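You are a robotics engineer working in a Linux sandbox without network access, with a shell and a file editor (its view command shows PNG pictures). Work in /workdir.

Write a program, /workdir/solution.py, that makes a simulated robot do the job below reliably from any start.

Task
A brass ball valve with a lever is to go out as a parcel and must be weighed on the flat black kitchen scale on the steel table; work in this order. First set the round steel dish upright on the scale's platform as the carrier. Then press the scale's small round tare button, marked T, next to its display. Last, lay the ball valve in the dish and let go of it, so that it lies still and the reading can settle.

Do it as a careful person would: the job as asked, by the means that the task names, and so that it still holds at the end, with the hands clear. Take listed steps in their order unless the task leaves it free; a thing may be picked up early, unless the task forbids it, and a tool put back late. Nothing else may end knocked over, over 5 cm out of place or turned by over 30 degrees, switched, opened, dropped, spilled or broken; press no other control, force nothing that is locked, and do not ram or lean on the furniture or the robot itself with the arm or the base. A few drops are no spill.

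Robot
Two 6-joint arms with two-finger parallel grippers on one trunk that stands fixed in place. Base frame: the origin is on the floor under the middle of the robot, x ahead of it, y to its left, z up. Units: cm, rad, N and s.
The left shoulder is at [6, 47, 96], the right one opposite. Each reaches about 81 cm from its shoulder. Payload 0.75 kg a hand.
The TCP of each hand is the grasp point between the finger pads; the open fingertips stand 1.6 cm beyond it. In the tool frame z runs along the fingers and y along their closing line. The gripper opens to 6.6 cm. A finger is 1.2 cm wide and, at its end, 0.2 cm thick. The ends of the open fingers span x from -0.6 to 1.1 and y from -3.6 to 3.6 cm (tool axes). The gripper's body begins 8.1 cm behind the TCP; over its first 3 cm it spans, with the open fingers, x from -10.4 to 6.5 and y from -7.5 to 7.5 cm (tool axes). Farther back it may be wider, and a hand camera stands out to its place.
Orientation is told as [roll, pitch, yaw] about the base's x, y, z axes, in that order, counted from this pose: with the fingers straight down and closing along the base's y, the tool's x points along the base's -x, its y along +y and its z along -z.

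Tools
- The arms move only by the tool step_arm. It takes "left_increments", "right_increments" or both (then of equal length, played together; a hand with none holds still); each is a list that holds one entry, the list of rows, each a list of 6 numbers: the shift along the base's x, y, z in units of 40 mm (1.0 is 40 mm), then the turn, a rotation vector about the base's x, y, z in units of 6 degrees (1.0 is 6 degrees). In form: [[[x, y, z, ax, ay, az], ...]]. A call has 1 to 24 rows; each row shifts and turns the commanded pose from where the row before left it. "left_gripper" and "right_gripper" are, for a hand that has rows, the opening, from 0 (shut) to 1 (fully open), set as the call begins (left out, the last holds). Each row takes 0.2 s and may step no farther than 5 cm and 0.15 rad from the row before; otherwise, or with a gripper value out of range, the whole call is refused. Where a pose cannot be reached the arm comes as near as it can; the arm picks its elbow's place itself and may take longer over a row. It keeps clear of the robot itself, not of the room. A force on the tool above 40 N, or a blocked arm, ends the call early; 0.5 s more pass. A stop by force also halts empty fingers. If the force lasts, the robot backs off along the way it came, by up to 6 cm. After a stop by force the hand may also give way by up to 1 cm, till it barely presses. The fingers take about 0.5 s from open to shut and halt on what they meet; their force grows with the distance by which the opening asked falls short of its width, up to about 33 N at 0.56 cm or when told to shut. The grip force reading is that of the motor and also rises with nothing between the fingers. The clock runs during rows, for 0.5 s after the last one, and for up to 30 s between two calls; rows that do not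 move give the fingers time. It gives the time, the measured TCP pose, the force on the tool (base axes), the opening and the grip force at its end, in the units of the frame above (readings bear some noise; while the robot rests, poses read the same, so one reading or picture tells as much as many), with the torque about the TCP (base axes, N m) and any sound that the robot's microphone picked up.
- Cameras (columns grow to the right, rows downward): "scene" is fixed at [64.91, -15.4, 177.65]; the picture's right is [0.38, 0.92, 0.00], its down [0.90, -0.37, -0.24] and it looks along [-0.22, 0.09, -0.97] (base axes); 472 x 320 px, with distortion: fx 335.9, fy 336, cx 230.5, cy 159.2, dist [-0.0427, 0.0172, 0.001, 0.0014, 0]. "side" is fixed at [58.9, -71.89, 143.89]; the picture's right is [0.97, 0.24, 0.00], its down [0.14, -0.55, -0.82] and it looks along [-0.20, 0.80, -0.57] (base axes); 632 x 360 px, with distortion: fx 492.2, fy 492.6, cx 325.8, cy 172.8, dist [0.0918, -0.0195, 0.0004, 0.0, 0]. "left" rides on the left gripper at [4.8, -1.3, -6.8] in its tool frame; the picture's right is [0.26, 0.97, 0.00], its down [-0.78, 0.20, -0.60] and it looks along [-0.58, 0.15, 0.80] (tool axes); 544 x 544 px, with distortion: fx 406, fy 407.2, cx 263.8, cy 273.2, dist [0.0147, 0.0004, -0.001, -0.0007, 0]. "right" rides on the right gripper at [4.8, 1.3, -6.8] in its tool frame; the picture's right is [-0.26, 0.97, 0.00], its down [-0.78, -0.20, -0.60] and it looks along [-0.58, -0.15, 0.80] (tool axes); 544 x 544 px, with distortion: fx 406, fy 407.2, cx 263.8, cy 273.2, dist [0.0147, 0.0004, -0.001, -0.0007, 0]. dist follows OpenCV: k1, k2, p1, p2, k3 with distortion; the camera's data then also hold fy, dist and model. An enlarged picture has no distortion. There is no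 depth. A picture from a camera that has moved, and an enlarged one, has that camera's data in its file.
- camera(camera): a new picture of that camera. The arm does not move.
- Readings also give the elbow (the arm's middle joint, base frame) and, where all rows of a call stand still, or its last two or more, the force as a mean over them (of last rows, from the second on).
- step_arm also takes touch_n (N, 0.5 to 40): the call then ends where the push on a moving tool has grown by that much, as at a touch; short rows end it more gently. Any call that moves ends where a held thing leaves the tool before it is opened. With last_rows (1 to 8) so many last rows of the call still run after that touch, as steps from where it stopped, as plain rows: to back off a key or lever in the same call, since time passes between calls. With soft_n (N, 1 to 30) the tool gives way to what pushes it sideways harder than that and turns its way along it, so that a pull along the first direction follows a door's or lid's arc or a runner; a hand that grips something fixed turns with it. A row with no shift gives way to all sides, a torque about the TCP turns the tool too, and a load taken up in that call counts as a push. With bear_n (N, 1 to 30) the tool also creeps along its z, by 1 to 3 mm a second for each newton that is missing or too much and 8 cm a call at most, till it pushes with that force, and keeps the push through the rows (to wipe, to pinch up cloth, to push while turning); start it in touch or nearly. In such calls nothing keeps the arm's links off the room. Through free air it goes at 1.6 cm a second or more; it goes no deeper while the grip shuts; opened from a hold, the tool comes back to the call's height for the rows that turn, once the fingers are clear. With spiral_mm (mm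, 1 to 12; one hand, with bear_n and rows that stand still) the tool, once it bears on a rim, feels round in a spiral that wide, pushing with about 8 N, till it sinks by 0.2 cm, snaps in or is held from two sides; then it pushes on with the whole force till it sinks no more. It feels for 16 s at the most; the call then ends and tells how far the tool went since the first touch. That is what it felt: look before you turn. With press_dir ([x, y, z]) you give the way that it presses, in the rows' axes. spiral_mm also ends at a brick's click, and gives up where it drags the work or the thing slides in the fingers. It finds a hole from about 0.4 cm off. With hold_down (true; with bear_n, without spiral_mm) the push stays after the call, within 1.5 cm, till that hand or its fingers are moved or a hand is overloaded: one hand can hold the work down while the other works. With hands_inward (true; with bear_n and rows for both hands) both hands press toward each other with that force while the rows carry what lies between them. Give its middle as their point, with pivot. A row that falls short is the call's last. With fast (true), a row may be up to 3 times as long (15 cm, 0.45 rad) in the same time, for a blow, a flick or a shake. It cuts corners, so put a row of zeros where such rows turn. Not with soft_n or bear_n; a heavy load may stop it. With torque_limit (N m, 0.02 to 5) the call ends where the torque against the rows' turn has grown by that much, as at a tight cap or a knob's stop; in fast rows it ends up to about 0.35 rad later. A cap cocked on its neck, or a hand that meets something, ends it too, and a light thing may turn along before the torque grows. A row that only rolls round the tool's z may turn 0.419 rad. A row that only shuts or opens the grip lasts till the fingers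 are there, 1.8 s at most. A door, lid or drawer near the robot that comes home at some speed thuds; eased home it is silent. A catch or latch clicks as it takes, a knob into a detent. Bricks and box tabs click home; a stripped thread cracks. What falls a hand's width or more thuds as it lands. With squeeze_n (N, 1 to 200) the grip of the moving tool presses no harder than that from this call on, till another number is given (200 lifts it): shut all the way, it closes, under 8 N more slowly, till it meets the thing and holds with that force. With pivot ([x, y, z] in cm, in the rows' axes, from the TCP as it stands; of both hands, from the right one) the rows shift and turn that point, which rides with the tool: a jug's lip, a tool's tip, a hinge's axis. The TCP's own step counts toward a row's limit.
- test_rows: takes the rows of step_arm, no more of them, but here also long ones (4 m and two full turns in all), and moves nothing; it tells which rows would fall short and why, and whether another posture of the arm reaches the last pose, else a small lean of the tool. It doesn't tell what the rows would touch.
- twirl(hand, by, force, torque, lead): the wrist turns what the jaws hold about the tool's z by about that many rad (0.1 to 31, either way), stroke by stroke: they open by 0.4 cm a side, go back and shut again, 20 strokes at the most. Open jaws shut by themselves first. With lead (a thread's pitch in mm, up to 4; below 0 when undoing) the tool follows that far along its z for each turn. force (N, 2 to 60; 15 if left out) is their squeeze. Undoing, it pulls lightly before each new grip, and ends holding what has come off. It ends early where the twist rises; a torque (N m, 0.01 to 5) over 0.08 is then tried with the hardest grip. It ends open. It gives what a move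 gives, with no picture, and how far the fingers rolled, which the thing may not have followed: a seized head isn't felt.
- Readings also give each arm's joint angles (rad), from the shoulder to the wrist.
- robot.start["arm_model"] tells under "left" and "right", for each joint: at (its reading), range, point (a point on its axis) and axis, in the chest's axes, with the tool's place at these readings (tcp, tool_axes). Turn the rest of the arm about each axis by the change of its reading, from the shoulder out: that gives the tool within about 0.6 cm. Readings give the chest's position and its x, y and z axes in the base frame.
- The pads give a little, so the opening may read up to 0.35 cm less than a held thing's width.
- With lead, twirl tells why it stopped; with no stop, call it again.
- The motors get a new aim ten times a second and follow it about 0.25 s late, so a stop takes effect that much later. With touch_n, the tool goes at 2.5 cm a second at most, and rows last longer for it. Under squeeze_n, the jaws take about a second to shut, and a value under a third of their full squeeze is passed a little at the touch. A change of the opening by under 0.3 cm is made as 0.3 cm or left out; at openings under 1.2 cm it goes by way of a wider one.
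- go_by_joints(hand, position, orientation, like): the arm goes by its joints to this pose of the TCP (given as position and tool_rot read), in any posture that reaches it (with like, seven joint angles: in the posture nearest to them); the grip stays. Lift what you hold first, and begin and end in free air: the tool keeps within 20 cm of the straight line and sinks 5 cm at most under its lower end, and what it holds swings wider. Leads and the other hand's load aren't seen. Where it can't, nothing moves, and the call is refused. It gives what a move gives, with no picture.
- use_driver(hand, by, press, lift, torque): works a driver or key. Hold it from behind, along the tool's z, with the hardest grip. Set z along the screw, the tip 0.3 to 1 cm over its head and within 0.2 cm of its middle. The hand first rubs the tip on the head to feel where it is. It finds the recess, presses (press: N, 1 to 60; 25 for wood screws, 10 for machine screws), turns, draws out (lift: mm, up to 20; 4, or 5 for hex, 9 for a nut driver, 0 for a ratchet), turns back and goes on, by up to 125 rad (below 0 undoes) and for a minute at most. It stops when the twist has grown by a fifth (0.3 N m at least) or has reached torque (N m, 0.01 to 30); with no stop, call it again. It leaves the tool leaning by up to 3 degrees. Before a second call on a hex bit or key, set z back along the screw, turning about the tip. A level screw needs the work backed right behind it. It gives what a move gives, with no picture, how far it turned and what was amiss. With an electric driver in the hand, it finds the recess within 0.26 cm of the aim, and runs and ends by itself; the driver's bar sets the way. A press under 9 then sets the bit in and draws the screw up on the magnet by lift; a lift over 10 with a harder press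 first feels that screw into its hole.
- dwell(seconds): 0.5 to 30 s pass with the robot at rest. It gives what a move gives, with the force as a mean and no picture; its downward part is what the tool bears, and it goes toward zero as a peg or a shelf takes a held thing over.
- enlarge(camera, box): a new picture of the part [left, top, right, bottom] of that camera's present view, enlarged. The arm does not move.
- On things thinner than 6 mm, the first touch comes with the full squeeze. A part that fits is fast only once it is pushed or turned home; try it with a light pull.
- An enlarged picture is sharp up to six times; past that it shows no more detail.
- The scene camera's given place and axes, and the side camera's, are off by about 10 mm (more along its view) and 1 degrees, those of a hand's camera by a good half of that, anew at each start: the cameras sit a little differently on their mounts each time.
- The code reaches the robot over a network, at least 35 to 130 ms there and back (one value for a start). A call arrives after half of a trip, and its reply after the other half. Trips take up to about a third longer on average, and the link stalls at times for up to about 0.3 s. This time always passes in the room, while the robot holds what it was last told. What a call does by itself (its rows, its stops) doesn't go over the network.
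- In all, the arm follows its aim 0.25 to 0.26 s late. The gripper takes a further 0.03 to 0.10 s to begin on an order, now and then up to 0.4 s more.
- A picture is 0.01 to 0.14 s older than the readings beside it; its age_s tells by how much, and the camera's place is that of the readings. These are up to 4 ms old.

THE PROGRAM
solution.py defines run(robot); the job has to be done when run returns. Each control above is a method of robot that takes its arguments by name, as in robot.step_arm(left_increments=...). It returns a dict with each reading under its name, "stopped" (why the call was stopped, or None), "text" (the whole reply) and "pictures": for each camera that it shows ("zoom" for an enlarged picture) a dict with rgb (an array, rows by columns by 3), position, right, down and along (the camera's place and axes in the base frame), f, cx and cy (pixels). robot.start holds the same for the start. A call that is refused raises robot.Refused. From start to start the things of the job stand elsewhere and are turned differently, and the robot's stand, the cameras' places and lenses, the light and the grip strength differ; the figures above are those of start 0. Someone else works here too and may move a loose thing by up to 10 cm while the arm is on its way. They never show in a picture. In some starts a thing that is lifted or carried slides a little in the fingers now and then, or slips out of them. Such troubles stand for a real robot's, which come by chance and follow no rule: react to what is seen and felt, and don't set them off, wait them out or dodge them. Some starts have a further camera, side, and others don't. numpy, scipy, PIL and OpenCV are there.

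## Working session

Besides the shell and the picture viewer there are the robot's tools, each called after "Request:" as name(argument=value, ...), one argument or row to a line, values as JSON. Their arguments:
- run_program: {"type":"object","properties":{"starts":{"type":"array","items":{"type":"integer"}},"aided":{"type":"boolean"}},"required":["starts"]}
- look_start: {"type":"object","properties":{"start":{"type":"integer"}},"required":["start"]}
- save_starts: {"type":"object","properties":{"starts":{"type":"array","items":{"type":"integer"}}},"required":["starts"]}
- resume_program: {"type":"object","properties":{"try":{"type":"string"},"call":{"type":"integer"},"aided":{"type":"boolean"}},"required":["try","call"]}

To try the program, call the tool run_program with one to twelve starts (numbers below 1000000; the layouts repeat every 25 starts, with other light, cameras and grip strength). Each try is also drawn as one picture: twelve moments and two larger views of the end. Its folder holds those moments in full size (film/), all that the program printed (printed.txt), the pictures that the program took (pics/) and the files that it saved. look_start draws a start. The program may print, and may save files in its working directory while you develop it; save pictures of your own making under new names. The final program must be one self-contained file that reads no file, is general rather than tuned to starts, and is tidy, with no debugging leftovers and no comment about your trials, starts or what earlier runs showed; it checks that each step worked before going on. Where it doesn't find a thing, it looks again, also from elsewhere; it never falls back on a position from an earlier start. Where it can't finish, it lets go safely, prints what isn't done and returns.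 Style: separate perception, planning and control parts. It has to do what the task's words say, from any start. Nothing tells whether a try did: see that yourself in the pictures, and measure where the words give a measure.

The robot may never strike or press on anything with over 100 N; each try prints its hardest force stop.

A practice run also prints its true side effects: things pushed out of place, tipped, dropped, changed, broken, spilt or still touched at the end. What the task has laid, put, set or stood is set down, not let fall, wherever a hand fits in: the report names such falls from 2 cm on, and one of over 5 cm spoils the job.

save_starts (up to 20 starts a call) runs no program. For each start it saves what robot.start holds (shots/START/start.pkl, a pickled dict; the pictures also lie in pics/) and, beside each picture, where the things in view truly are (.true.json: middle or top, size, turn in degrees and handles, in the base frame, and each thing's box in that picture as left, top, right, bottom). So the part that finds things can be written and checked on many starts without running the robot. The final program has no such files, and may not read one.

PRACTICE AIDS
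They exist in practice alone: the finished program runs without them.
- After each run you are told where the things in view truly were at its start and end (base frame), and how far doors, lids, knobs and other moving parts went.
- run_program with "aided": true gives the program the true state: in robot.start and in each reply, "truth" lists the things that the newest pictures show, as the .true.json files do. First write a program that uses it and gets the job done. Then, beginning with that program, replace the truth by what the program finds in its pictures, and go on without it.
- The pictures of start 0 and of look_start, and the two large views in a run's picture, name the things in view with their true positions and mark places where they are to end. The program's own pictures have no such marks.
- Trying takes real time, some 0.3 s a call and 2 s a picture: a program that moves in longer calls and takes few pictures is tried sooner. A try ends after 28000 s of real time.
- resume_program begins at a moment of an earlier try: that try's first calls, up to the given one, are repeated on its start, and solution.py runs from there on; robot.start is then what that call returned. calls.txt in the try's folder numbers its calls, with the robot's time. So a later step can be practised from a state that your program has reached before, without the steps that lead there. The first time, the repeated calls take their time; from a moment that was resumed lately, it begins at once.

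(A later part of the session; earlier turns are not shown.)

Request:
run_program(
  starts=[424,425,426,427,428,429,430,431,432,433,434,435],
)

```text
start 424: the program ran to its end; ended at 197 s after 117 calls; force stops 0; side effects: none; picture: runs/042_start424/film.png
truly, at the start (base frame, cm): steel parts dish middle [45.6, -23.8, 87.1], turned -82.0 degrees; kitchen scale pan top [53.8, 2.5, 86.8], turned -90.0 degrees; kitchen scale tare button middle [43.4, -3.0, 86.9], slid to -0.0 (shut 0.0, open 0.2); ball valve middle [71.8, -30.9, 87.2], turned -52.0 degrees; kitchen scale middle [52.0, 2.5, 85.9], turned -90.0 degrees; stirring rod middle [50.0, -56.5, 85.3], turned 4.0 degrees
truly, at the end (base frame, cm): steel parts dish middle [53.8, 2.5, 88.9], turned -34.0 degrees; kitchen scale pan top [53.8, 2.5, 86.8], turned -90.0 degrees; kitchen scale tare button middle [43.4, -3.0, 86.9], slid to -0.0 (shut 0.0, open 0.2); ball valve middle [54.8, 3.4, 90.4], turned 40.0 degrees; stirring rod middle [50.0, -56.5, 85.3], turned 4.0 degrees; ball valve lever middle [55.9, 4.3, 93.0], turned to 0.0 degrees (shut 90.0, open 0.0); safety goggles middle [44.0, -68.0, 88.7], turned -70.0 degrees
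truly, parts that move: kitchen scale tare button slides from 0 (shut) to 2 (open) mm: -0 at the start, -0 to 2 on the way, -0 at the end; ball valve lever turns from 90 (shut) to 0 (open) degrees: 0 at the start, 0 to 0 on the way, 0 at the end
Done: the valve lies in the dish on the tared scale.

start 425: the program ran to its end; ended at 237 s after 149 calls; force stops 0; side effects: none; picture: runs/042_start425/film.png
truly, at the start (base frame, cm): steel parts dish middle [39.5, -23.2, 87.1], turned -26.0 degrees; kitchen scale pan top [53.8, 11.2, 86.8], turned -90.0 degrees; kitchen scale tare button middle [43.4, 5.7, 86.9], slid to -0.0 (shut 0.0, open 0.2); ball valve middle [70.8, -18.0, 87.2], turned -175.0 degrees; kitchen scale middle [52.0, 11.2, 85.9], turned -90.0 degrees; stirring rod middle [50.0, -36.5, 85.3], turned 4.0 degrees; safety goggles middle [44.0, -48.0, 88.7], turned -70.0 degrees; ball valve lever middle [69.3, -18.1, 89.8], turned to 0.0 degrees (shut 90.0, open 0.0); washing-up liquid middle [72.0, -32.8, 96.2], turned -90.0 degrees; lab beaker middle [59.8, -50.0, 89.7], turned 0.0 degrees
truly, at the end (base frame, cm): steel parts dish middle [54.3, 11.9, 88.9], turned -2.0 degrees; kitchen scale pan top [53.8, 11.2, 86.8], turned -90.0 degrees; kitchen scale tare button middle [43.4, 5.7, 86.9], slid to -0.0 (shut 0.0, open 0.2); ball valve middle [54.4, 11.8, 90.4], turned -39.0 degrees; safety goggles middle [44.0, -48.0, 88.7], turned -70.0 degrees; stirring rod middle [50.0, -36.5, 85.3], turned 4.0 degrees; ball valve lever middle [55.6, 10.9, 93.0], turned to 0.0 degrees (shut 90.0, open 0.0); kitchen scale middle [52.0, 11.2, 85.9], turned -90.0 degrees; lab beaker middle [59.8, -50.0, 89.7], turned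 0.0 degrees
truly, parts that move: kitchen scale tare button slides from 0 (shut) to 2 (open) mm: -0 at the start, -0 to 2 on the way, -0 at the end; ball valve lever turns from 90 (shut) to 0 (open) degrees: 0 at the start, 0 to 0 on the way, 0 at the end
Done: the valve lies in the dish on the tared scale.

start 426: the program ran to its end; ended at 254 s after 157 calls; force stops 0; side effects: none; picture: runs/042_start426/film.png
truly, at the start (base frame, cm): steel parts dish middle [40.8, -11.1, 87.1], turned 55.0 degrees; kitchen scale pan top [53.8, 13.4, 86.8], turned -90.0 degrees; kitchen scale tare button middle [43.4, 7.9, 86.9], slid to -0.0 (shut 0.0, open 0.2); ball valve middle [65.5, -14.4, 87.2], turned 15.0 degrees; kitchen scale middle [52.0, 13.4, 85.9], turned -90.0 degrees; stirring rod middle [50.0, -46.5, 85.3], turned 4.0 degrees; ball valve lever middle [66.9, -14.0, 89.8], turned to 0.0 degrees (shut 90.0, open 0.0); washing-up liquid middle [72.0, -30.6, 96.2], turned -90.0 degrees; safety goggles middle [44.0, -58.0, 88.7], turned -70.0 degrees
truly, at the end (base frame, cm): steel parts dish middle [53.8, 13.3, 88.9], turned 85.0 degrees; kitchen scale pan top [53.8, 13.4, 86.8], turned -90.0 degrees; kitchen scale tare button middle [43.4, 7.9, 86.9], slid to -0.0 (shut 0.0, open 0.2); ball valve middle [54.7, 13.3, 90.4], turned 0.0 degrees; stirring rod middle [50.0, -46.5, 85.3], turned 4.0 degrees; safety goggles middle [44.0, -58.0, 88.7], turned -70.0 degrees; ball valve lever middle [56.2, 13.2, 93.0], turned to 0.0 degrees (shut 90.0, open 0.0); kitchen scale middle [52.0, 13.4, 85.9], turned -90.0 degrees
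truly, parts that move: kitchen scale tare button slides from 0 (shut) to 2 (open) mm: -0 at the start, -0 to 2 on the way, -0 at the end; ball valve lever turns from 90 (shut) to 0 (open) degrees: 0 at the start, 0 to 0 on the way, 0 at the end
Setback: the dish is not where it was seen
Done: the valve lies in the dish on the tared scale.

start 427: the program ran to its end; ended at 176 s after 106 calls; force stops 0; side effects: none; picture: runs/042_start427/film.png
truly, at the start (base frame, cm): steel parts dish middle [38.7, -8.0, 87.1], turned -115.0 degrees; kitchen scale pan top [53.8, 23.4, 86.8], turned -90.0 degrees; kitchen scale tare button middle [43.4, 17.9, 86.9], slid to -0.0 (shut 0.0, open 0.2); ball valve middle [61.6, 7.3, 87.2], turned -44.0 degrees; kitchen scale middle [52.0, 23.4, 85.9], turned -90.0 degrees; ball valve lever middle [62.7, 6.3, 89.8], turned to 0.0 degrees (shut 90.0, open 0.0); stirring rod middle [50.0, -41.5, 85.3], turned 4.0 degrees; washing-up liquid middle [72.0, -20.6, 96.2], turned -90.0 degrees
truly, at the end (base frame, cm): steel parts dish middle [53.7, 23.1, 88.9], turned -109.0 degrees; kitchen scale pan top [53.8, 23.4, 86.8], turned -90.0 degrees; kitchen scale tare button middle [43.4, 17.9, 86.9], slid to -0.0 (shut 0.0, open 0.2); ball valve middle [53.8, 22.9, 90.4], turned -1.0 degrees; safety goggles middle [44.0, -53.0, 88.7], turned -70.0 degrees; ball valve lever middle [55.3, 22.9, 93.0], turned to 0.0 degrees (shut 90.0, open 0.0); stirring rod middle [50.0, -41.5, 85.3], turned 4.0 degrees; kitchen scale middle [52.0, 23.4, 85.9], turned -90.0 degrees; lab beaker middle [59.8, -55.0, 89.7], turned 0.0 degrees
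truly, parts that move: kitchen scale tare button slides from 0 (shut) to 2 (open) mm: -0 at the start, -0 to 2 on the way, -0 at the end; ball valve lever turns from 90 (shut) to 0 (open) degrees: 0 at the start, 0 to 0 on the way, 0 at the end
Setback: the dish is not where it was seen
Done: the valve lies in the dish on the tared scale.

start 428: the program ran to its end; ended at 230 s after 146 calls; force stops 0; side effects: none; picture: runs/042_start428/film.png
truly, at the start (base frame, cm): steel parts dish middle [41.3, -21.8, 87.1], turned -22.0 degrees; kitchen scale pan top [58.8, 8.0, 86.8], turned -90.0 degrees; kitchen scale tare button middle [48.4, 2.5, 86.9], slid to -0.0 (shut 0.0, open 0.2); ball valve middle [75.0, -17.4, 87.2], turned 46.0 degrees; kitchen scale middle [57.0, 8.0, 85.9], turned -90.0 degrees; stirring rod middle [50.0, -46.5, 85.3], turned 4.0 degrees
truly, at the end (base frame, cm): steel parts dish middle [58.9, 8.1, 88.9], turned 22.0 degrees; kitchen scale pan top [58.8, 8.0, 86.8], turned -90.0 degrees; kitchen scale tare button middle [48.4, 2.5, 86.9], slid to -0.0 (shut 0.0, open 0.2); ball valve middle [60.1, 7.5, 90.4], turned -21.0 degrees; stirring rod middle [50.0, -46.5, 85.3], turned 4.0 degrees; safety goggles middle [44.0, -58.0, 88.7], turned -70.0 degrees; kitchen scale middle [57.0, 8.0, 85.9], turned -90.0 degrees; ball valve lever middle [61.5, 6.9, 93.0], turned to 0.0 degrees (shut 90.0, open 0.0)
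truly, parts that move: kitchen scale tare button slides from 0 (shut) to 2 (open) mm: -0 at the start, -0 to 2 on the way, -0 at the end; ball valve lever turns from 90 (shut) to 0 (open) degrees: 0 at the start, 0 to 0 on the way, 0 at the end
Done: the valve lies in the dish on the tared scale.

start 429: the program ran to its end; ended at 244 s after 152 calls; force stops 0; side effects: none; picture: runs/042_start429/film.png
truly, at the start (base frame, cm): steel parts dish middle [41.6, -22.7, 87.1], turned -38.0 degrees; kitchen scale pan top [53.8, 11.2, 86.8], turned -90.0 degrees; kitchen scale tare button middle [43.4, 5.7, 86.9], slid to -0.0 (shut 0.0, open 0.2); ball valve middle [58.4, -30.0, 87.2], turned -1.0 degrees; kitchen scale middle [52.0, 11.2, 85.9], turned -90.0 degrees; stirring rod middle [50.0, -36.5, 85.3], turned 4.0 degrees; ball valve lever middle [59.9, -30.0, 89.8], turned to 0.0 degrees (shut 90.0, open 0.0); safety goggles middle [44.0, -48.0, 88.7], turned -70.0 degrees
truly, at the end (base frame, cm): steel parts dish middle [54.2, 11.4, 88.9], turned -26.0 degrees; kitchen scale pan top [53.8, 11.2, 86.8], turned -90.0 degrees; kitchen scale tare button middle [43.4, 5.7, 86.9], slid to -0.0 (shut 0.0, open 0.2); ball valve middle [55.3, 11.2, 90.4], turned -2.0 degrees; safety goggles middle [44.0, -48.0, 88.7], turned -70.0 degrees; stirring rod middle [50.0, -36.5, 85.3], turned 4.0 degrees; ball valve lever middle [56.8, 11.2, 93.0], turned to 0.0 degrees (shut 90.0, open 0.0); kitchen scale middle [52.0, 11.2, 85.9], turned -90.0 degrees; lab beaker middle [59.8, -50.0, 89.7], turned 0.0 degrees
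truly, parts that move: kitchen scale tare button slides from 0 (shut) to 2 (open) mm: -0 at the start, -0 to 2 on the way, -0 at the end; ball valve lever turns from 90 (shut) to 0 (open) degrees: 0 at the start, 0 to 0 on the way, 0 at the end
Setback: the dish is not where it was seen
Done: the valve lies in the dish on the tared scale.

start 430: the program ran to its end; ended at 262 s after 158 calls; force stops 0; side effects: none; picture: runs/042_start430/film.png
truly, at the start (base frame, cm): steel parts dish middle [38.1, -20.4, 87.1], turned 18.0 degrees; kitchen scale pan top [49.8, 13.0, 86.8], turned -90.0 degrees; kitchen scale tare button middle [39.4, 7.5, 86.9], slid to -0.0 (shut 0.0, open 0.2); ball valve middle [61.4, -9.7, 87.2], turned -156.0 degrees; kitchen scale middle [48.0, 13.0, 85.9], turned -90.0 degrees; stirring rod middle [50.0, -41.5, 85.3], turned 4.0 degrees; ball valve lever middle [60.0, -10.3, 89.8], turned to 0.0 degrees (shut 90.0, open 0.0); washing-up liquid middle [68.0, -31.0, 96.2], turned -90.0 degrees; safety goggles middle [44.0, -53.0, 88.7], turned -70.0 degrees; lab beaker middle [59.8, -55.0, 89.7], turned 0.0 degrees; measuring jug middle [76.5, -50.0, 92.2], turned 0.0 degrees
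truly, at the end (base frame, cm): steel parts dish middle [49.4, 12.4, 88.9], turned 49.0 degrees; kitchen scale pan top [49.8, 13.0, 86.8], turned -90.0 degrees; kitchen scale tare button middle [39.4, 7.5, 86.9], slid to -0.0 (shut 0.0, open 0.2); ball valve middle [49.6, 12.0, 90.4], turned -41.0 degrees; safety goggles middle [44.0, -53.0, 88.7], turned -70.0 degrees; stirring rod middle [50.0, -41.5, 85.3], turned 4.0 degrees; ball valve lever middle [50.7, 11.0, 93.0], turned to 0.0 degrees (shut 90.0, open 0.0); kitchen scale middle [48.0, 13.0, 85.9], turned -90.0 degrees; washing-up liquid middle [68.0, -31.0, 96.2], turned -90.0 degrees; lab beaker middle [59.8, -55.0, 89.7], turned 0.0 degrees
truly, parts that move: kitchen scale tare button slides from 0 (shut) to 2 (open) mm: -0 at the start, -0 to 2 on the way, -0 at the end; ball valve lever turns from 90 (shut) to 0 (open) degrees: 0 at the start, 0 to 0 on the way, 0 at the end
Setback: the dish is not where it was seen
Done: the valve lies in the dish on the tared scale.

start 431: the program ran to its end; ended at 190 s after 122 calls; force stops 0; side effects: none; picture: runs/042_start431/film.png
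truly, at the start (base frame, cm): steel parts dish middle [48.3, -4.9, 87.1], turned 131.0 degrees; kitchen scale pan top [53.8, 15.6, 86.8], turned -90.0 degrees; kitchen scale tare button middle [43.4, 10.1, 86.9], slid to -0.0 (shut 0.0, open 0.2); ball valve middle [66.3, -13.3, 87.2], turned -120.0 degrees; kitchen scale middle [52.0, 15.6, 85.9], turned -90.0 degrees; ball valve lever middle [65.6, -14.6, 89.8], turned to 0.0 degrees (shut 90.0, open 0.0)
truly, at the end (base frame, cm): steel parts dish middle [53.1, 14.7, 88.9], turned 150.0 degrees; kitchen scale pan top [53.8, 15.6, 86.8], turned -90.0 degrees; kitchen scale tare button middle [43.4, 10.1, 86.9], slid to -0.0 (shut 0.0, open 0.2); ball valve middle [53.0, 14.3, 90.4], turned -52.0 degrees; stirring rod middle [50.0, -46.5, 85.3], turned 4.0 degrees; safety goggles middle [44.0, -58.0, 88.7], turned -70.0 degrees; ball valve lever middle [53.9, 13.2, 93.0], turned to 0.0 degrees (shut 90.0, open 0.0); kitchen scale middle [52.0, 15.6, 85.9], turned -90.0 degrees
truly, parts that move: kitchen scale tare button slides from 0 (shut) to 2 (open) mm: -0 at the start, -0 to 2 on the way, -0 at the end; ball valve lever turns from 90 (shut) to 0 (open) degrees: 0 at the start, 0 to 0 on the way, 0 at the end
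Done: the valve lies in the dish on the tared scale.

start 432: the program ran to its end; ended at 322 s after 186 calls; force stops 0; side effects: none; picture: runs/042_start432/film.png
truly, at the start (base frame, cm): steel parts dish middle [43.7, -15.1, 87.1], turned -55.0 degrees; kitchen scale pan top [53.8, 8.9, 86.8], turned -90.0 degrees; kitchen scale tare button middle [43.4, 3.4, 86.9], slid to -0.0 (shut 0.0, open 0.2); ball valve middle [67.8, -7.7, 87.2], turned 125.0 degrees; kitchen scale middle [52.0, 8.9, 85.9], turned -90.0 degrees; ball valve lever middle [66.9, -6.5, 89.8], turned to 0.0 degrees (shut 90.0, open 0.0)
truly, at the end (base frame, cm): steel parts dish middle [53.8, 8.7, 88.9], turned -36.0 degrees; kitchen scale pan top [53.8, 8.9, 86.8], turned -90.0 degrees; kitchen scale tare button middle [43.4, 3.4, 86.9], slid to -0.0 (shut 0.0, open 0.2); ball valve middle [55.0, 8.3, 90.4], turned -10.0 degrees; stirring rod middle [50.0, -56.5, 85.3], turned 4.0 degrees; ball valve lever middle [56.4, 8.1, 93.0], turned to 0.0 degrees (shut 90.0, open 0.0); kitchen scale middle [52.0, 8.9, 85.9], turned -90.0 degrees; safety goggles middle [44.0, -68.0, 88.7], turned -70.0 degrees
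truly, parts that move: kitchen scale tare button slides from 0 (shut) to 2 (open) mm: -0 at the start, -0 to 2 on the way, -0 at the end; ball valve lever turns from 90 (shut) to 0 (open) degrees: 0 at the start, 0 to 0 on the way, 0 at the end
Setback: the dish is not where it was seen
Done: the valve lies in the dish on the tared scale.

start 433: the program ran to its end; ended at 161 s after 96 calls; force stops 0; side effects: none; picture: runs/042_start433/film.png
truly, at the start (base frame, cm): steel parts dish middle [37.5, -25.8, 87.1], turned 98.0 degrees; kitchen scale pan top [50.1, 8.0, 86.8], turned -90.0 degrees; kitchen scale tare button middle [39.7, 2.5, 86.9], slid to -0.0 (shut 0.0, open 0.2); ball valve middle [65.7, -12.1, 87.2], turned 27.0 degrees; kitchen scale middle [48.3, 8.0, 85.9], turned -90.0 degrees; stirring rod middle [50.0, -46.5, 85.3], turned 4.0 degrees; safety goggles middle [44.0, -58.0, 88.7], turned -70.0 degrees; washing-up liquid middle [68.3, -36.0, 96.2], turned -90.0 degrees; ball valve lever middle [67.0, -11.4, 89.8], turned to 0.0 degrees (shut 90.0, open 0.0)
truly, at the end (base frame, cm): steel parts dish middle [49.8, 8.1, 88.9], turned -160.0 degrees; kitchen scale pan top [50.1, 8.0, 86.8], turned -90.0 degrees; kitchen scale tare button middle [39.7, 2.5, 86.9], slid to -0.0 (shut 0.0, open 0.2); ball valve middle [50.5, 9.1, 90.4], turned 50.0 degrees; stirring rod middle [50.0, -46.5, 85.3], turned 4.0 degrees; safety goggles middle [44.0, -58.0, 88.7], turned -70.0 degrees; ball valve lever middle [51.4, 10.2, 93.0], turned to 0.0 degrees (shut 90.0, open 0.0); kitchen scale middle [48.3, 8.0, 85.9], turned -90.0 degrees; washing-up liquid middle [68.3, -36.0, 96.2], turned -90.0 degrees
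truly, parts that move: kitchen scale tare button slides from 0 (shut) to 2 (open) mm: -0 at the start, -0 to 2 on the way, -0 at the end; ball valve lever turns from 90 (shut) to 0 (open) degrees: 0 at the start, 0 to 0 on the way, 0 at the end
Done: the valve lies in the dish on the tared scale.

start 434: the program ran to its end; ended at 200 s after 122 calls; force stops 0; side effects: none; picture: runs/042_start434/film.png
truly, at the start (base frame, cm): steel parts dish middle [49.0, -17.3, 87.1], turned -138.0 degrees; kitchen scale pan top [53.8, 8.0, 86.8], turned -90.0 degrees; kitchen scale tare button middle [43.4, 2.5, 86.9], slid to -0.0 (shut 0.0, open 0.2); ball valve middle [71.2, -18.6, 87.2], turned -136.0 degrees; kitchen scale middle [52.0, 8.0, 85.9], turned -90.0 degrees; ball valve lever middle [70.1, -19.6, 89.8], turned to 0.0 degrees (shut 90.0, open 0.0)
truly, at the end (base frame, cm): steel parts dish middle [53.4, 7.2, 88.9], turned -114.0 degrees; kitchen scale pan top [53.8, 8.0, 86.8], turned -90.0 degrees; kitchen scale tare button middle [43.4, 2.5, 86.9], slid to -0.0 (shut 0.0, open 0.2); ball valve middle [53.8, 7.7, 90.4], turned -115.0 degrees; ball valve lever middle [53.2, 6.3, 93.0], turned to 0.0 degrees (shut 90.0, open 0.0); stirring rod middle [50.0, -56.5, 85.3], turned 4.0 degrees; kitchen scale middle [52.0, 8.0, 85.9], turned -90.0 degrees; safety goggles middle [44.0, -68.0, 88.7], turned -70.0 degrees
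truly, parts that move: kitchen scale tare button slides from 0 (shut) to 2 (open) mm: -0 at the start, -0 to 2 on the way, -0 at the end; ball valve lever turns from 90 (shut) to 0 (open) degrees: 0 at the start, 0 to 0 on the way, 0 at the end
Done: the valve lies in the dish on the tared scale.

start 435: the program ran to its end; ended at 183 s after 119 calls; force stops 0; side effects: none; picture: runs/042_start435/film.png
truly, at the start (base frame, cm): steel parts dish middle [44.1, 0.9, 87.1], turned -97.0 degrees; kitchen scale pan top [58.8, 21.7, 86.8], turned -90.0 degrees; kitchen scale tare button middle [48.4, 16.2, 86.9], slid to -0.0 (shut 0.0, open 0.2); ball valve middle [53.2, -12.4, 87.2], turned 29.0 degrees; kitchen scale middle [57.0, 21.7, 85.9], turned -90.0 degrees; ball valve lever middle [54.5, -11.7, 89.8], turned to 0.0 degrees (shut 90.0, open 0.0)
truly, at the end (base frame, cm): steel parts dish middle [58.7, 21.7, 88.9], turned -73.0 degrees; kitchen scale pan top [58.8, 21.7, 86.8], turned -90.0 degrees; kitchen scale tare button middle [48.4, 16.2, 86.9], slid to -0.0 (shut 0.0, open 0.2); ball valve middle [58.7, 20.8, 90.4], turned 18.0 degrees; safety goggles middle [49.0, -53.0, 88.7], turned -70.0 degrees; ball valve lever middle [60.1, 21.3, 93.0], turned to 0.0 degrees (shut 90.0, open 0.0); stirring rod middle [55.0, -41.5, 85.3], turned 4.0 degrees; kitchen scale middle [57.0, 21.7, 85.9], turned -90.0 degrees
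truly, parts that move: kitchen scale tare button slides from 0 (shut) to 2 (open) mm: -0 at the start, -0 to 2 on the way, -0 at the end; ball valve lever turns from 90 (shut) to 0 (open) degrees: 0 at the start, 0 to 0 on the way, 0 at the end
Done: the valve lies in the dish on the tared scale.
```

```bash
cd /workdir; cat dev/displays.py; python dev/displays.py $(cd runs; ls -d 042_*)
```

```text
import sys,glob,os,cv2,numpy as np
rows=[]
for r in sys.argv[1:]:
    z=sorted(glob.glob(f'/workdir/runs/{r}/pics/*zoom*.png'))
    ims=[]
    for p in ([z[0],z[-1]] if z else []):
        im=cv2.imread(p); h,w=im.shape[:2]
        im=cv2.resize(im,(213,144),interpolation=cv2.INTER_AREA)
        cv2.putText(im,r[9:]+' #'+os.path.basename(p)[:3],(2,12),0,.42,(0,255,255),1); ims.append(im)
    rows.append(np.hstack(ims) if ims else np.zeros((144,426,3),np.uint8))
while len(rows)%3: rows.append(0*rows[0])
cv2.imwrite('/workdir/v/p.png',np.vstack([np.hstack(rows[i:i+3]) for i in range(0,len(rows),3)]))
```

View /workdir/v/p.png

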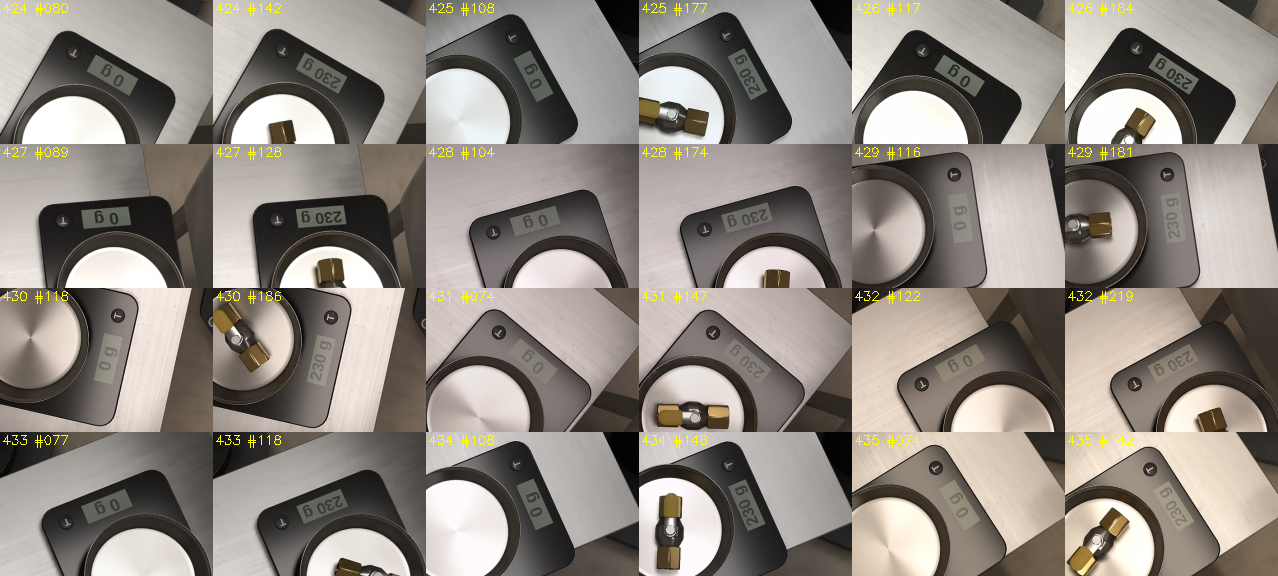

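Request:
run_program(
  starts=[436,437,438,439,440,441,442,443,444,445,446,447],
)

```text
start 436: the program ran to its end; ended at 275 s after 153 calls; force stops 0; side effects: none; picture: runs/043_start436/film.png
truly, at the start (base frame, cm): steel parts dish middle [42.5, -14.9, 87.1], turned -161.0 degrees; kitchen scale pan top [64.8, 8.0, 86.8], turned -90.0 degrees; kitchen scale tare button middle [54.4, 2.5, 86.9], slid to -0.0 (shut 0.0, open 0.2); ball valve middle [60.3, -15.5, 87.2], turned 102.0 degrees; kitchen scale middle [63.0, 8.0, 85.9], turned -90.0 degrees; ball valve lever middle [60.0, -14.0, 89.8], turned to 0.0 degrees (shut 90.0, open 0.0)
truly, at the end (base frame, cm): steel parts dish middle [65.1, 9.3, 88.9], turned -134.0 degrees; kitchen scale pan top [64.8, 8.0, 86.8], turned -90.0 degrees; kitchen scale tare button middle [54.4, 2.5, 86.9], slid to -0.0 (shut 0.0, open 0.2); ball valve middle [66.1, 8.5, 90.4], turned 140.0 degrees; stirring rod middle [50.0, -46.5, 85.3], turned 4.0 degrees; safety goggles middle [44.0, -58.0, 88.7], turned -70.0 degrees
truly, parts that move: kitchen scale tare button slides from 0 (shut) to 2 (open) mm: -0 at the start, -0 to 2 on the way, -0 at the end; ball valve lever turns from 90 (shut) to 0 (open) degrees: 0 at the start, 0 to 0 on the way, 0 at the end
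Setback: the dish is not where it was seen
Done: the valve lies in the dish on the tared scale.

start 437: the program ran to its end; ended at 220 s after 129 calls; force stops 0; side effects: none; picture: runs/043_start437/film.png
truly, at the start (base frame, cm): steel parts dish middle [45.8, -11.5, 87.1], turned 88.0 degrees; kitchen scale pan top [53.8, 11.8, 86.8], turned -90.0 degrees; kitchen scale tare button middle [43.4, 6.3, 86.9], slid to -0.0 (shut 0.0, open 0.2); ball valve middle [66.5, -14.1, 87.2], turned 12.0 degrees; kitchen scale middle [52.0, 11.8, 85.9], turned -90.0 degrees; stirring rod middle [50.0, -46.5, 85.3], turned 4.0 degrees; ball valve lever middle [68.0, -13.8, 89.8], turned to 0.0 degrees (shut 90.0, open 0.0)
truly, at the end (base frame, cm): steel parts dish middle [53.2, 11.9, 88.9], turned 77.0 degrees; kitchen scale pan top [53.8, 11.8, 86.8], turned -90.0 degrees; kitchen scale tare button middle [43.4, 6.3, 86.9], slid to -0.0 (shut 0.0, open 0.2); ball valve middle [54.4, 11.3, 90.4], turned 3.0 degrees; stirring rod middle [50.0, -46.5, 85.3], turned 4.0 degrees; safety goggles middle [44.0, -58.0, 88.7], turned -70.0 degrees; ball valve lever middle [55.9, 11.4, 93.0], turned to 0.0 degrees (shut 90.0, open 0.0); kitchen scale middle [52.0, 11.8, 85.9], turned -90.0 degrees
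truly, parts that move: kitchen scale tare button slides from 0 (shut) to 2 (open) mm: -0 at the start, -0 to 2 on the way, -0 at the end; ball valve lever turns from 90 (shut) to 0 (open) degrees: 0 at the start, 0 to 0 on the way, 0 at the end
Setback: the left arm was held up: stopped in row 20 (left hand): the held thing left the tool; the commanded pose is now the measured one
Setback: the right arm was held up: stopped in row 18 (right hand): the held thing left the tool; the commanded pose is now the measured one
Done: the valve lies in the dish on the tared scale.

start 438: the program ran to its end; ended at 265 s after 163 calls; force stops 0; side effects: none; picture: runs/043_start438/film.png
truly, at the start (base frame, cm): steel parts dish middle [48.1, -18.5, 87.1], turned 87.0 degrees; kitchen scale pan top [59.9, 8.0, 86.8], turned -90.0 degrees; kitchen scale tare button middle [49.5, 2.5, 86.9], slid to -0.0 (shut 0.0, open 0.2); ball valve middle [75.3, -17.5, 87.2], turned 83.0 degrees; kitchen scale middle [58.1, 8.0, 85.9], turned -90.0 degrees; stirring rod middle [50.0, -46.5, 85.3], turned 4.0 degrees
truly, at the end (base frame, cm): steel parts dish middle [60.0, 7.4, 88.9], turned 86.0 degrees; kitchen scale pan top [59.9, 8.0, 86.8], turned -90.0 degrees; kitchen scale tare button middle [49.5, 2.5, 86.9], slid to -0.0 (shut 0.0, open 0.2); ball valve middle [61.1, 6.7, 90.4], turned -28.0 degrees; stirring rod middle [50.0, -46.5, 85.3], turned 4.0 degrees; safety goggles middle [44.0, -58.0, 88.7], turned -70.0 degrees
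truly, parts that move: kitchen scale tare button slides from 0 (shut) to 2 (open) mm: -0 at the start, -0 to 2 on the way, -0 at the end; ball valve lever turns from 90 (shut) to 0 (open) degrees: 0 at the start, 0 to 0 on the way, 0 at the end
Done: the valve lies in the dish on the tared scale.

start 439: the program ran to its end; ended at 193 s after 116 calls; force stops 0; side effects: none; picture: runs/043_start439/film.png
truly, at the start (base frame, cm): steel parts dish middle [40.3, 1.0, 87.1], turned 172.0 degrees; kitchen scale pan top [53.8, 19.0, 86.8], turned -90.0 degrees; kitchen scale tare button middle [43.4, 13.5, 86.9], slid to -0.0 (shut 0.0, open 0.2); ball valve middle [55.5, -11.1, 87.2], turned -33.0 degrees; ball valve lever middle [56.8, -11.9, 89.8], turned to 0.0 degrees (shut 90.0, open 0.0); stirring rod middle [50.0, -31.5, 85.3], turned 4.0 degrees; kitchen scale middle [52.0, 19.0, 85.9], turned -90.0 degrees; safety goggles middle [44.0, -43.0, 88.7], turned -70.0 degrees; washing-up liquid middle [72.0, -25.0, 96.2], turned -90.0 degrees
truly, at the end (base frame, cm): steel parts dish middle [54.0, 19.4, 88.9], turned -163.0 degrees; kitchen scale pan top [53.8, 19.0, 86.8], turned -90.0 degrees; kitchen scale tare button middle [43.4, 13.5, 86.9], slid to -0.0 (shut 0.0, open 0.2); ball valve middle [53.7, 19.1, 90.4], turned 19.0 degrees; safety goggles middle [44.0, -43.0, 88.7], turned -70.0 degrees; stirring rod middle [50.0, -31.5, 85.3], turned 4.0 degrees; ball valve lever middle [55.2, 19.6, 93.0], turned to 0.0 degrees (shut 90.0, open 0.0); kitchen scale middle [52.0, 19.0, 85.9], turned -90.0 degrees; lab beaker middle [59.8, -45.0, 89.7], turned 0.0 degrees; copper elbow middle [46.0, -65.0, 86.2], turned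 -160.0 degrees
truly, parts that move: kitchen scale tare button slides from 0 (shut) to 2 (open) mm: -0 at the start, -0 to 2 on the way, -0 at the end; ball valve lever turns from 90 (shut) to 0 (open) degrees: 0 at the start, 0 to 0 on the way, 0 at the end
Done: the valve lies in the dish on the tared scale.

start 440: the program ran to its end; ended at 348 s after 204 calls; force stops 0; side effects: none; picture: runs/043_start440/film.png
truly, at the start (base frame, cm): steel parts dish middle [40.9, -13.1, 87.1], turned -108.0 degrees; kitchen scale pan top [53.8, 16.0, 86.8], turned -90.0 degrees; kitchen scale tare button middle [43.4, 10.5, 86.9], slid to -0.0 (shut 0.0, open 0.2); ball valve middle [74.1, -15.7, 87.2], turned 42.0 degrees; kitchen scale middle [52.0, 16.0, 85.9], turned -90.0 degrees; stirring rod middle [50.0, -41.5, 85.3], turned 4.0 degrees; safety goggles middle [44.0, -53.0, 88.7], turned -70.0 degrees; washing-up liquid middle [72.0, -28.0, 96.2], turned -90.0 degrees
truly, at the end (base frame, cm): steel parts dish middle [54.1, 16.0, 88.9], turned -100.0 degrees; kitchen scale pan top [53.8, 16.0, 86.8], turned -90.0 degrees; kitchen scale tare button middle [43.4, 10.5, 86.9], slid to -0.0 (shut 0.0, open 0.2); ball valve middle [55.4, 16.0, 90.4], turned 10.0 degrees; safety goggles middle [44.0, -53.0, 88.7], turned -70.0 degrees; stirring rod middle [50.0, -41.5, 85.3], turned 4.0 degrees; ball valve lever middle [56.8, 16.3, 93.0], turned to 0.0 degrees (shut 90.0, open 0.0); kitchen scale middle [52.0, 16.0, 85.9], turned -90.0 degrees; lab beaker middle [59.8, -55.0, 89.7], turned 0.0 degrees
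truly, parts that move: kitchen scale tare button slides from 0 (shut) to 2 (open) mm: -0 at the start, -0 to 2 on the way, -0 at the end; ball valve lever turns from 90 (shut) to 0 (open) degrees: 0 at the start, 0 to 0 on the way, 0 at the end
Setback: the dish is not where it was seen
Done: the valve lies in the dish on the tared scale.

start 441: the program ran to its end; ended at 188 s after 119 calls; force stops 0; side effects: none; picture: runs/043_start441/film.png
truly, at the start (base frame, cm): steel parts dish middle [45.3, -5.5, 87.1], turned -121.0 degrees; kitchen scale pan top [50.5, 18.0, 86.8], turned -90.0 degrees; kitchen scale tare button middle [40.1, 12.5, 86.9], slid to -0.0 (shut 0.0, open 0.2); ball valve middle [65.1, -7.5, 87.2], turned 53.0 degrees; kitchen scale middle [48.7, 18.0, 85.9], turned -90.0 degrees; stirring rod middle [50.0, -36.5, 85.3], turned 4.0 degrees; ball valve lever middle [66.0, -6.3, 89.8], turned to 0.0 degrees (shut 90.0, open 0.0); washing-up liquid middle [68.7, -26.0, 96.2], turned -90.0 degrees; safety goggles middle [44.0, -48.0, 88.7], turned -70.0 degrees
truly, at the end (base frame, cm): steel parts dish middle [50.7, 17.9, 88.9], turned -102.0 degrees; kitchen scale pan top [50.5, 18.0, 86.8], turned -90.0 degrees; kitchen scale tare button middle [40.1, 12.5, 86.9], slid to -0.0 (shut 0.0, open 0.2); ball valve middle [50.7, 17.9, 90.4], turned 118.0 degrees; safety goggles middle [44.0, -48.0, 88.7], turned -70.0 degrees; ball valve lever middle [50.0, 19.2, 93.0], turned to 0.0 degrees (shut 90.0, open 0.0); stirring rod middle [50.0, -36.5, 85.3], turned 4.0 degrees; kitchen scale middle [48.7, 18.0, 85.9], turned -90.0 degrees; lab beaker middle [59.8, -50.0, 89.7], turned 0.0 degrees; washing-up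 liquid middle [68.7, -26.0, 96.2], turned -90.0 degrees
truly, parts that move: kitchen scale tare button slides from 0 (shut) to 2 (open) mm: -0 at the start, -0 to 2 on the way, -0 at the end; ball valve lever turns from 90 (shut) to 0 (open) degrees: 0 at the start, 0 to 0 on the way, 0 at the end
Done: the valve lies in the dish on the tared scale.

start 442: the program ran to its end; ended at 188 s after 119 calls; force stops 0; side effects: none; picture: runs/043_start442/film.png
truly, at the start (base frame, cm): steel parts dish middle [37.7, -5.6, 87.1], turned 12.0 degrees; kitchen scale pan top [53.8, 21.8, 86.8], turned -90.0 degrees; kitchen scale tare button middle [43.4, 16.3, 86.9], slid to -0.0 (shut 0.0, open 0.2); ball valve middle [56.1, -13.2, 87.2], turned -88.0 degrees; ball valve lever middle [56.2, -14.7, 89.8], turned to 0.0 degrees (shut 90.0, open 0.0); kitchen scale middle [52.0, 21.8, 85.9], turned -90.0 degrees; stirring rod middle [50.0, -36.5, 85.3], turned 4.0 degrees; washing-up liquid middle [72.0, -22.2, 96.2], turned -90.0 degrees; safety goggles middle [44.0, -48.0, 88.7], turned -70.0 degrees
truly, at the end (base frame, cm): steel parts dish middle [54.0, 22.4, 88.9], turned 51.0 degrees; kitchen scale pan top [53.8, 21.8, 86.8], turned -90.0 degrees; kitchen scale tare button middle [43.4, 16.3, 86.9], slid to -0.0 (shut 0.0, open 0.2); ball valve middle [54.0, 22.5, 90.4], turned -49.0 degrees; safety goggles middle [44.0, -48.0, 88.7], turned -70.0 degrees; stirring rod middle [50.0, -36.5, 85.3], turned 4.0 degrees; ball valve lever middle [55.0, 21.4, 93.0], turned to 0.0 degrees (shut 90.0, open 0.0); kitchen scale middle [52.0, 21.8, 85.9], turned -90.0 degrees; lab beaker middle [59.8, -50.0, 89.7], turned 0.0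 degrees
truly, parts that move: kitchen scale tare button slides from 0 (shut) to 2 (open) mm: -0 at the start, -0 to 2 on the way, -0 at the end; ball valve lever turns from 90 (shut) to 0 (open) degrees: 0 at the start, 0 to 0 on the way, 0 at the end
Done: the valve lies in the dish on the tared scale.

start 443: the program ran to its end; ended at 213 s after 130 calls; force stops 0; side effects: none; picture: runs/043_start443/film.png
truly, at the start (base frame, cm): steel parts dish middle [39.8, -4.8, 87.1], turned 93.0 degrees; kitchen scale pan top [53.8, 28.6, 86.8], turned -90.0 degrees; kitchen scale tare button middle [43.4, 23.1, 86.9], slid to -0.0 (shut 0.0, open 0.2); ball valve middle [62.6, -5.3, 87.2], turned 162.0 degrees; kitchen scale middle [52.0, 28.6, 85.9], turned -90.0 degrees; ball valve lever middle [61.2, -4.8, 89.8], turned to 0.0 degrees (shut 90.0, open 0.0); stirring rod middle [50.0, -31.5, 85.3], turned 4.0 degrees; safety goggles middle [44.0, -43.0, 88.7], turned -70.0 degrees; washing-up liquid middle [72.0, -15.4, 96.2], turned -90.0 degrees
truly, at the end (base frame, cm): steel parts dish middle [54.2, 29.0, 88.9], turned 134.0 degrees; kitchen scale pan top [53.8, 28.6, 86.8], turned -90.0 degrees; kitchen scale tare button middle [43.4, 23.1, 86.9], slid to -0.0 (shut 0.0, open 0.2); ball valve middle [54.4, 28.8, 90.4], turned -98.0 degrees; safety goggles middle [44.0, -43.0, 88.7], turned -70.0 degrees; ball valve lever middle [54.2, 27.3, 93.0], turned to 0.0 degrees (shut 90.0, open 0.0); stirring rod middle [50.0, -31.5, 85.3], turned 4.0 degrees; kitchen scale middle [52.0, 28.6, 85.9], turned -90.0 degrees; lab beaker middle [59.8, -45.0, 89.7], turned 0.0 degrees; copper elbow middle [46.0, -65.0, 86.2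], turned -160.0 degrees
truly, parts that move: kitchen scale tare button slides from 0 (shut) to 2 (open) mm: -0 at the start, -0 to 2 on the way, -0 at the end; ball valve lever turns from 90 (shut) to 0 (open) degrees: 0 at the start, 0 to 0 on the way, 0 at the end
Setback: the valve is not where it was seen
Done: the valve lies in the dish on the tared scale.

start 444: the program ran to its end; ended at 245 s after 149 calls; force stops 0; side effects: none; picture: runs/043_start444/film.png
truly, at the start (base frame, cm): steel parts dish middle [40.7, -5.3, 87.1], turned -149.0 degrees; kitchen scale pan top [53.8, 23.8, 86.8], turned -90.0 degrees; kitchen scale tare button middle [43.4, 18.3, 86.9], slid to -0.0 (shut 0.0, open 0.2); ball valve middle [62.3, -4.4, 87.2], turned 37.0 degrees; kitchen scale middle [52.0, 23.8, 85.9], turned -90.0 degrees; ball valve lever middle [63.5, -3.5, 89.8], turned to 0.0 degrees (shut 90.0, open 0.0); stirring rod middle [50.0, -36.5, 85.3], turned 4.0 degrees
truly, at the end (base frame, cm): steel parts dish middle [54.0, 24.1, 88.9], turned -115.0 degrees; kitchen scale pan top [53.8, 23.8, 86.8], turned -90.0 degrees; kitchen scale tare button middle [43.4, 18.3, 86.9], slid to -0.0 (shut 0.0, open 0.2); ball valve middle [54.3, 24.2, 90.4], turned 111.0 degrees; safety goggles middle [44.0, -48.0, 88.7], turned -70.0 degrees; ball valve lever middle [53.8, 25.6, 93.0], turned to 0.0 degrees (shut 90.0, open 0.0); stirring rod middle [50.0, -36.5, 85.3], turned 4.0 degrees; kitchen scale middle [52.0, 23.8, 85.9], turned -90.0 degrees; lab beaker middle [59.8, -50.0, 89.7], turned 0.0 degrees
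truly, parts that move: kitchen scale tare button slides from 0 (shut) to 2 (open) mm: -0 at the start, -0 to 2 on the way, -0 at the end; ball valve lever turns from 90 (shut) to 0 (open) degrees: 0 at the start, 0 to 0 on the way, 0 at the end
Setback: the valve is not where it was seen
Setback: the right arm was held up: stopped in row 6 (right hand): the held thing left the tool; the commanded pose is now the measured one
Done: the valve lies in the dish on the tared scale.

start 445: the program ran to its end; ended at 148 s after 94 calls; force stops 0; side effects: none; picture: runs/043_start445/film.png
truly, at the start (base frame, cm): steel parts dish middle [49.2, -5.0, 87.1], turned -159.0 degrees; kitchen scale pan top [53.8, 27.4, 86.8], turned -90.0 degrees; kitchen scale tare button middle [43.4, 21.9, 86.9], slid to -0.0 (shut 0.0, open 0.2); ball valve middle [64.0, 8.9, 87.2], turned 2.0 degrees; copper elbow middle [46.0, -70.0, 86.2], turned -160.0 degrees; safety goggles middle [44.0, -48.0, 88.7], turned -70.0 degrees; hose clip middle [62.0, -62.0, 85.6], turned 70.0 degrees; lab beaker middle [59.8, -50.0, 89.7], turned 0.0 degrees; kitchen scale middle [52.0, 27.4, 85.9], turned -90.0 degrees; stirring rod middle [50.0, -36.5, 85.3], turned 4.0 degrees; washer middle [63.9, -86.2, 85.5], turned 0.0 degrees; parts bin middle [66.0, -86.0, 91.2], turned -90.0 degrees; fluxed brass coupling middle [70.0, -56.0, 86.4], turned 15.0 degrees; ball valve lever middle [65.5, 8.9, 89.8], turned to 0.0 degrees (shut 90.0, open 0.0); washer middle [67.0, -89.0, 85.5], turned 0.0 degrees; washer middle [69.7, -88.9, 85.5], turned 0.0 degrees
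truly, at the end (base frame, cm): steel parts dish middle [53.7, 27.3, 88.9], turned -131.0 degrees; kitchen scale pan top [53.8, 27.4, 86.8], turned -90.0 degrees; kitchen scale tare button middle [43.4, 21.9, 86.9], slid to -0.0 (shut 0.0, open 0.2); ball valve middle [54.8, 27.7, 90.4], turned 20.0 degrees; safety goggles middle [44.0, -48.0, 88.7], turned -70.0 degrees; ball valve lever middle [56.2, 28.2, 93.0], turned to 0.0 degrees (shut 90.0, open 0.0); stirring rod middle [50.0, -36.5, 85.3], turned 4.0 degrees; kitchen scale middle [52.0, 27.4, 85.9], turned -90.0 degrees; lab beaker middle [59.8, -50.0, 89.7], turned 0.0 degrees
truly, parts that move: kitchen scale tare button slides from 0 (shut) to 2 (open) mm: -0 at the start, -0 to 2 on the way, -0 at the end; ball valve lever turns from 90 (shut) to 0 (open) degrees: 0 at the start, 0 to 0 on the way, 0 at the end
Done: the valve lies in the dish on the tared scale.

start 446: the program ran to its end; ended at 226 s after 143 calls; force stops 0; side effects: none; picture: runs/043_start446/film.png
truly, at the start (base frame, cm): steel parts dish middle [40.6, -18.4, 87.1], turned 99.0 degrees; kitchen scale pan top [53.8, 7.4, 86.8], turned -90.0 degrees; kitchen scale tare button middle [43.4, 1.9, 86.9], slid to -0.0 (shut 0.0, open 0.2); ball valve middle [66.2, -8.5, 87.2], turned -12.0 degrees; kitchen scale middle [52.0, 7.4, 85.9], turned -90.0 degrees; stirring rod middle [50.0, -41.5, 85.3], turned 4.0 degrees; safety goggles middle [44.0, -53.0, 88.7], turned -70.0 degrees; ball valve lever middle [67.7, -8.8, 89.8], turned to 0.0 degrees (shut 90.0, open 0.0)
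truly, at the end (base frame, cm): steel parts dish middle [53.9, 7.0, 88.9], turned 127.0 degrees; kitchen scale pan top [53.8, 7.4, 86.8], turned -90.0 degrees; kitchen scale tare button middle [43.4, 1.9, 86.9], slid to -0.0 (shut 0.0, open 0.2); ball valve middle [54.9, 6.7, 90.4], turned -20.0 degrees; safety goggles middle [44.0, -53.0, 88.7], turned -70.0 degrees; stirring rod middle [50.0, -41.5, 85.3], turned 4.0 degrees; kitchen scale middle [52.0, 7.4, 85.9], turned -90.0 degrees; ball valve lever middle [56.3, 6.1, 93.0], turned to 0.0 degrees (shut 90.0, open 0.0); lab beaker middle [59.8, -55.0, 89.7], turned 0.0 degrees
truly, parts that move: kitchen scale tare button slides from 0 (shut) to 2 (open) mm: -0 at the start, -0 to 2 on the way, -0 at the end; ball valve lever turns from 90 (shut) to 0 (open) degrees: 0 at the start, 0 to 0 on the way, 0 at the end
Done: the valve lies in the dish on the tared scale.

start 447: the program ran to its end; ended at 283 s after 166 calls; force stops 0; side effects: none; picture: runs/043_start447/film.png
truly, at the start (base frame, cm): steel parts dish middle [39.7, -17.1, 87.1], turned -120.0 degrees; kitchen scale pan top [61.6, 8.0, 86.8], turned -90.0 degrees; kitchen scale tare button middle [51.2, 2.5, 86.9], slid to -0.0 (shut 0.0, open 0.2); ball valve middle [68.3, -10.3, 87.2], turned 0.0 degrees; kitchen scale middle [59.8, 8.0, 85.9], turned -90.0 degrees; stirring rod middle [50.0, -46.5, 85.3], turned 4.0 degrees; ball valve lever middle [69.8, -10.3, 89.8], turned to 0.0 degrees (shut 90.0, open 0.0); safety goggles middle [44.0, -58.0, 88.7], turned -70.0 degrees
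truly, at the end (base frame, cm): steel parts dish middle [62.4, 8.0, 88.9], turned -64.0 degrees; kitchen scale pan top [61.6, 8.0, 86.8], turned -90.0 degrees; kitchen scale tare button middle [51.2, 2.5, 86.9], slid to -0.0 (shut 0.0, open 0.2); ball valve middle [62.8, 7.5, 90.4], turned -30.0 degrees; stirring rod middle [50.0, -46.5, 85.3], turned 4.0 degrees; safety goggles middle [44.0, -58.0, 88.7], turned -70.0 degrees
truly, parts that move: kitchen scale tare button slides from 0 (shut) to 2 (open) mm: -0 at the start, -0 to 2 on the way, -0 at the end; ball valve lever turns from 90 (shut) to 0 (open) degrees: 0 at the start, 0 to 0 on the way, 0 at the end
Setback: the dish is not where it was seen
Done: the valve lies in the dish on the tared scale.
```

```bash
cd /workdir; python dev/displays.py $(cd runs; ls -d 043_*)
```

```text
(no output)
```

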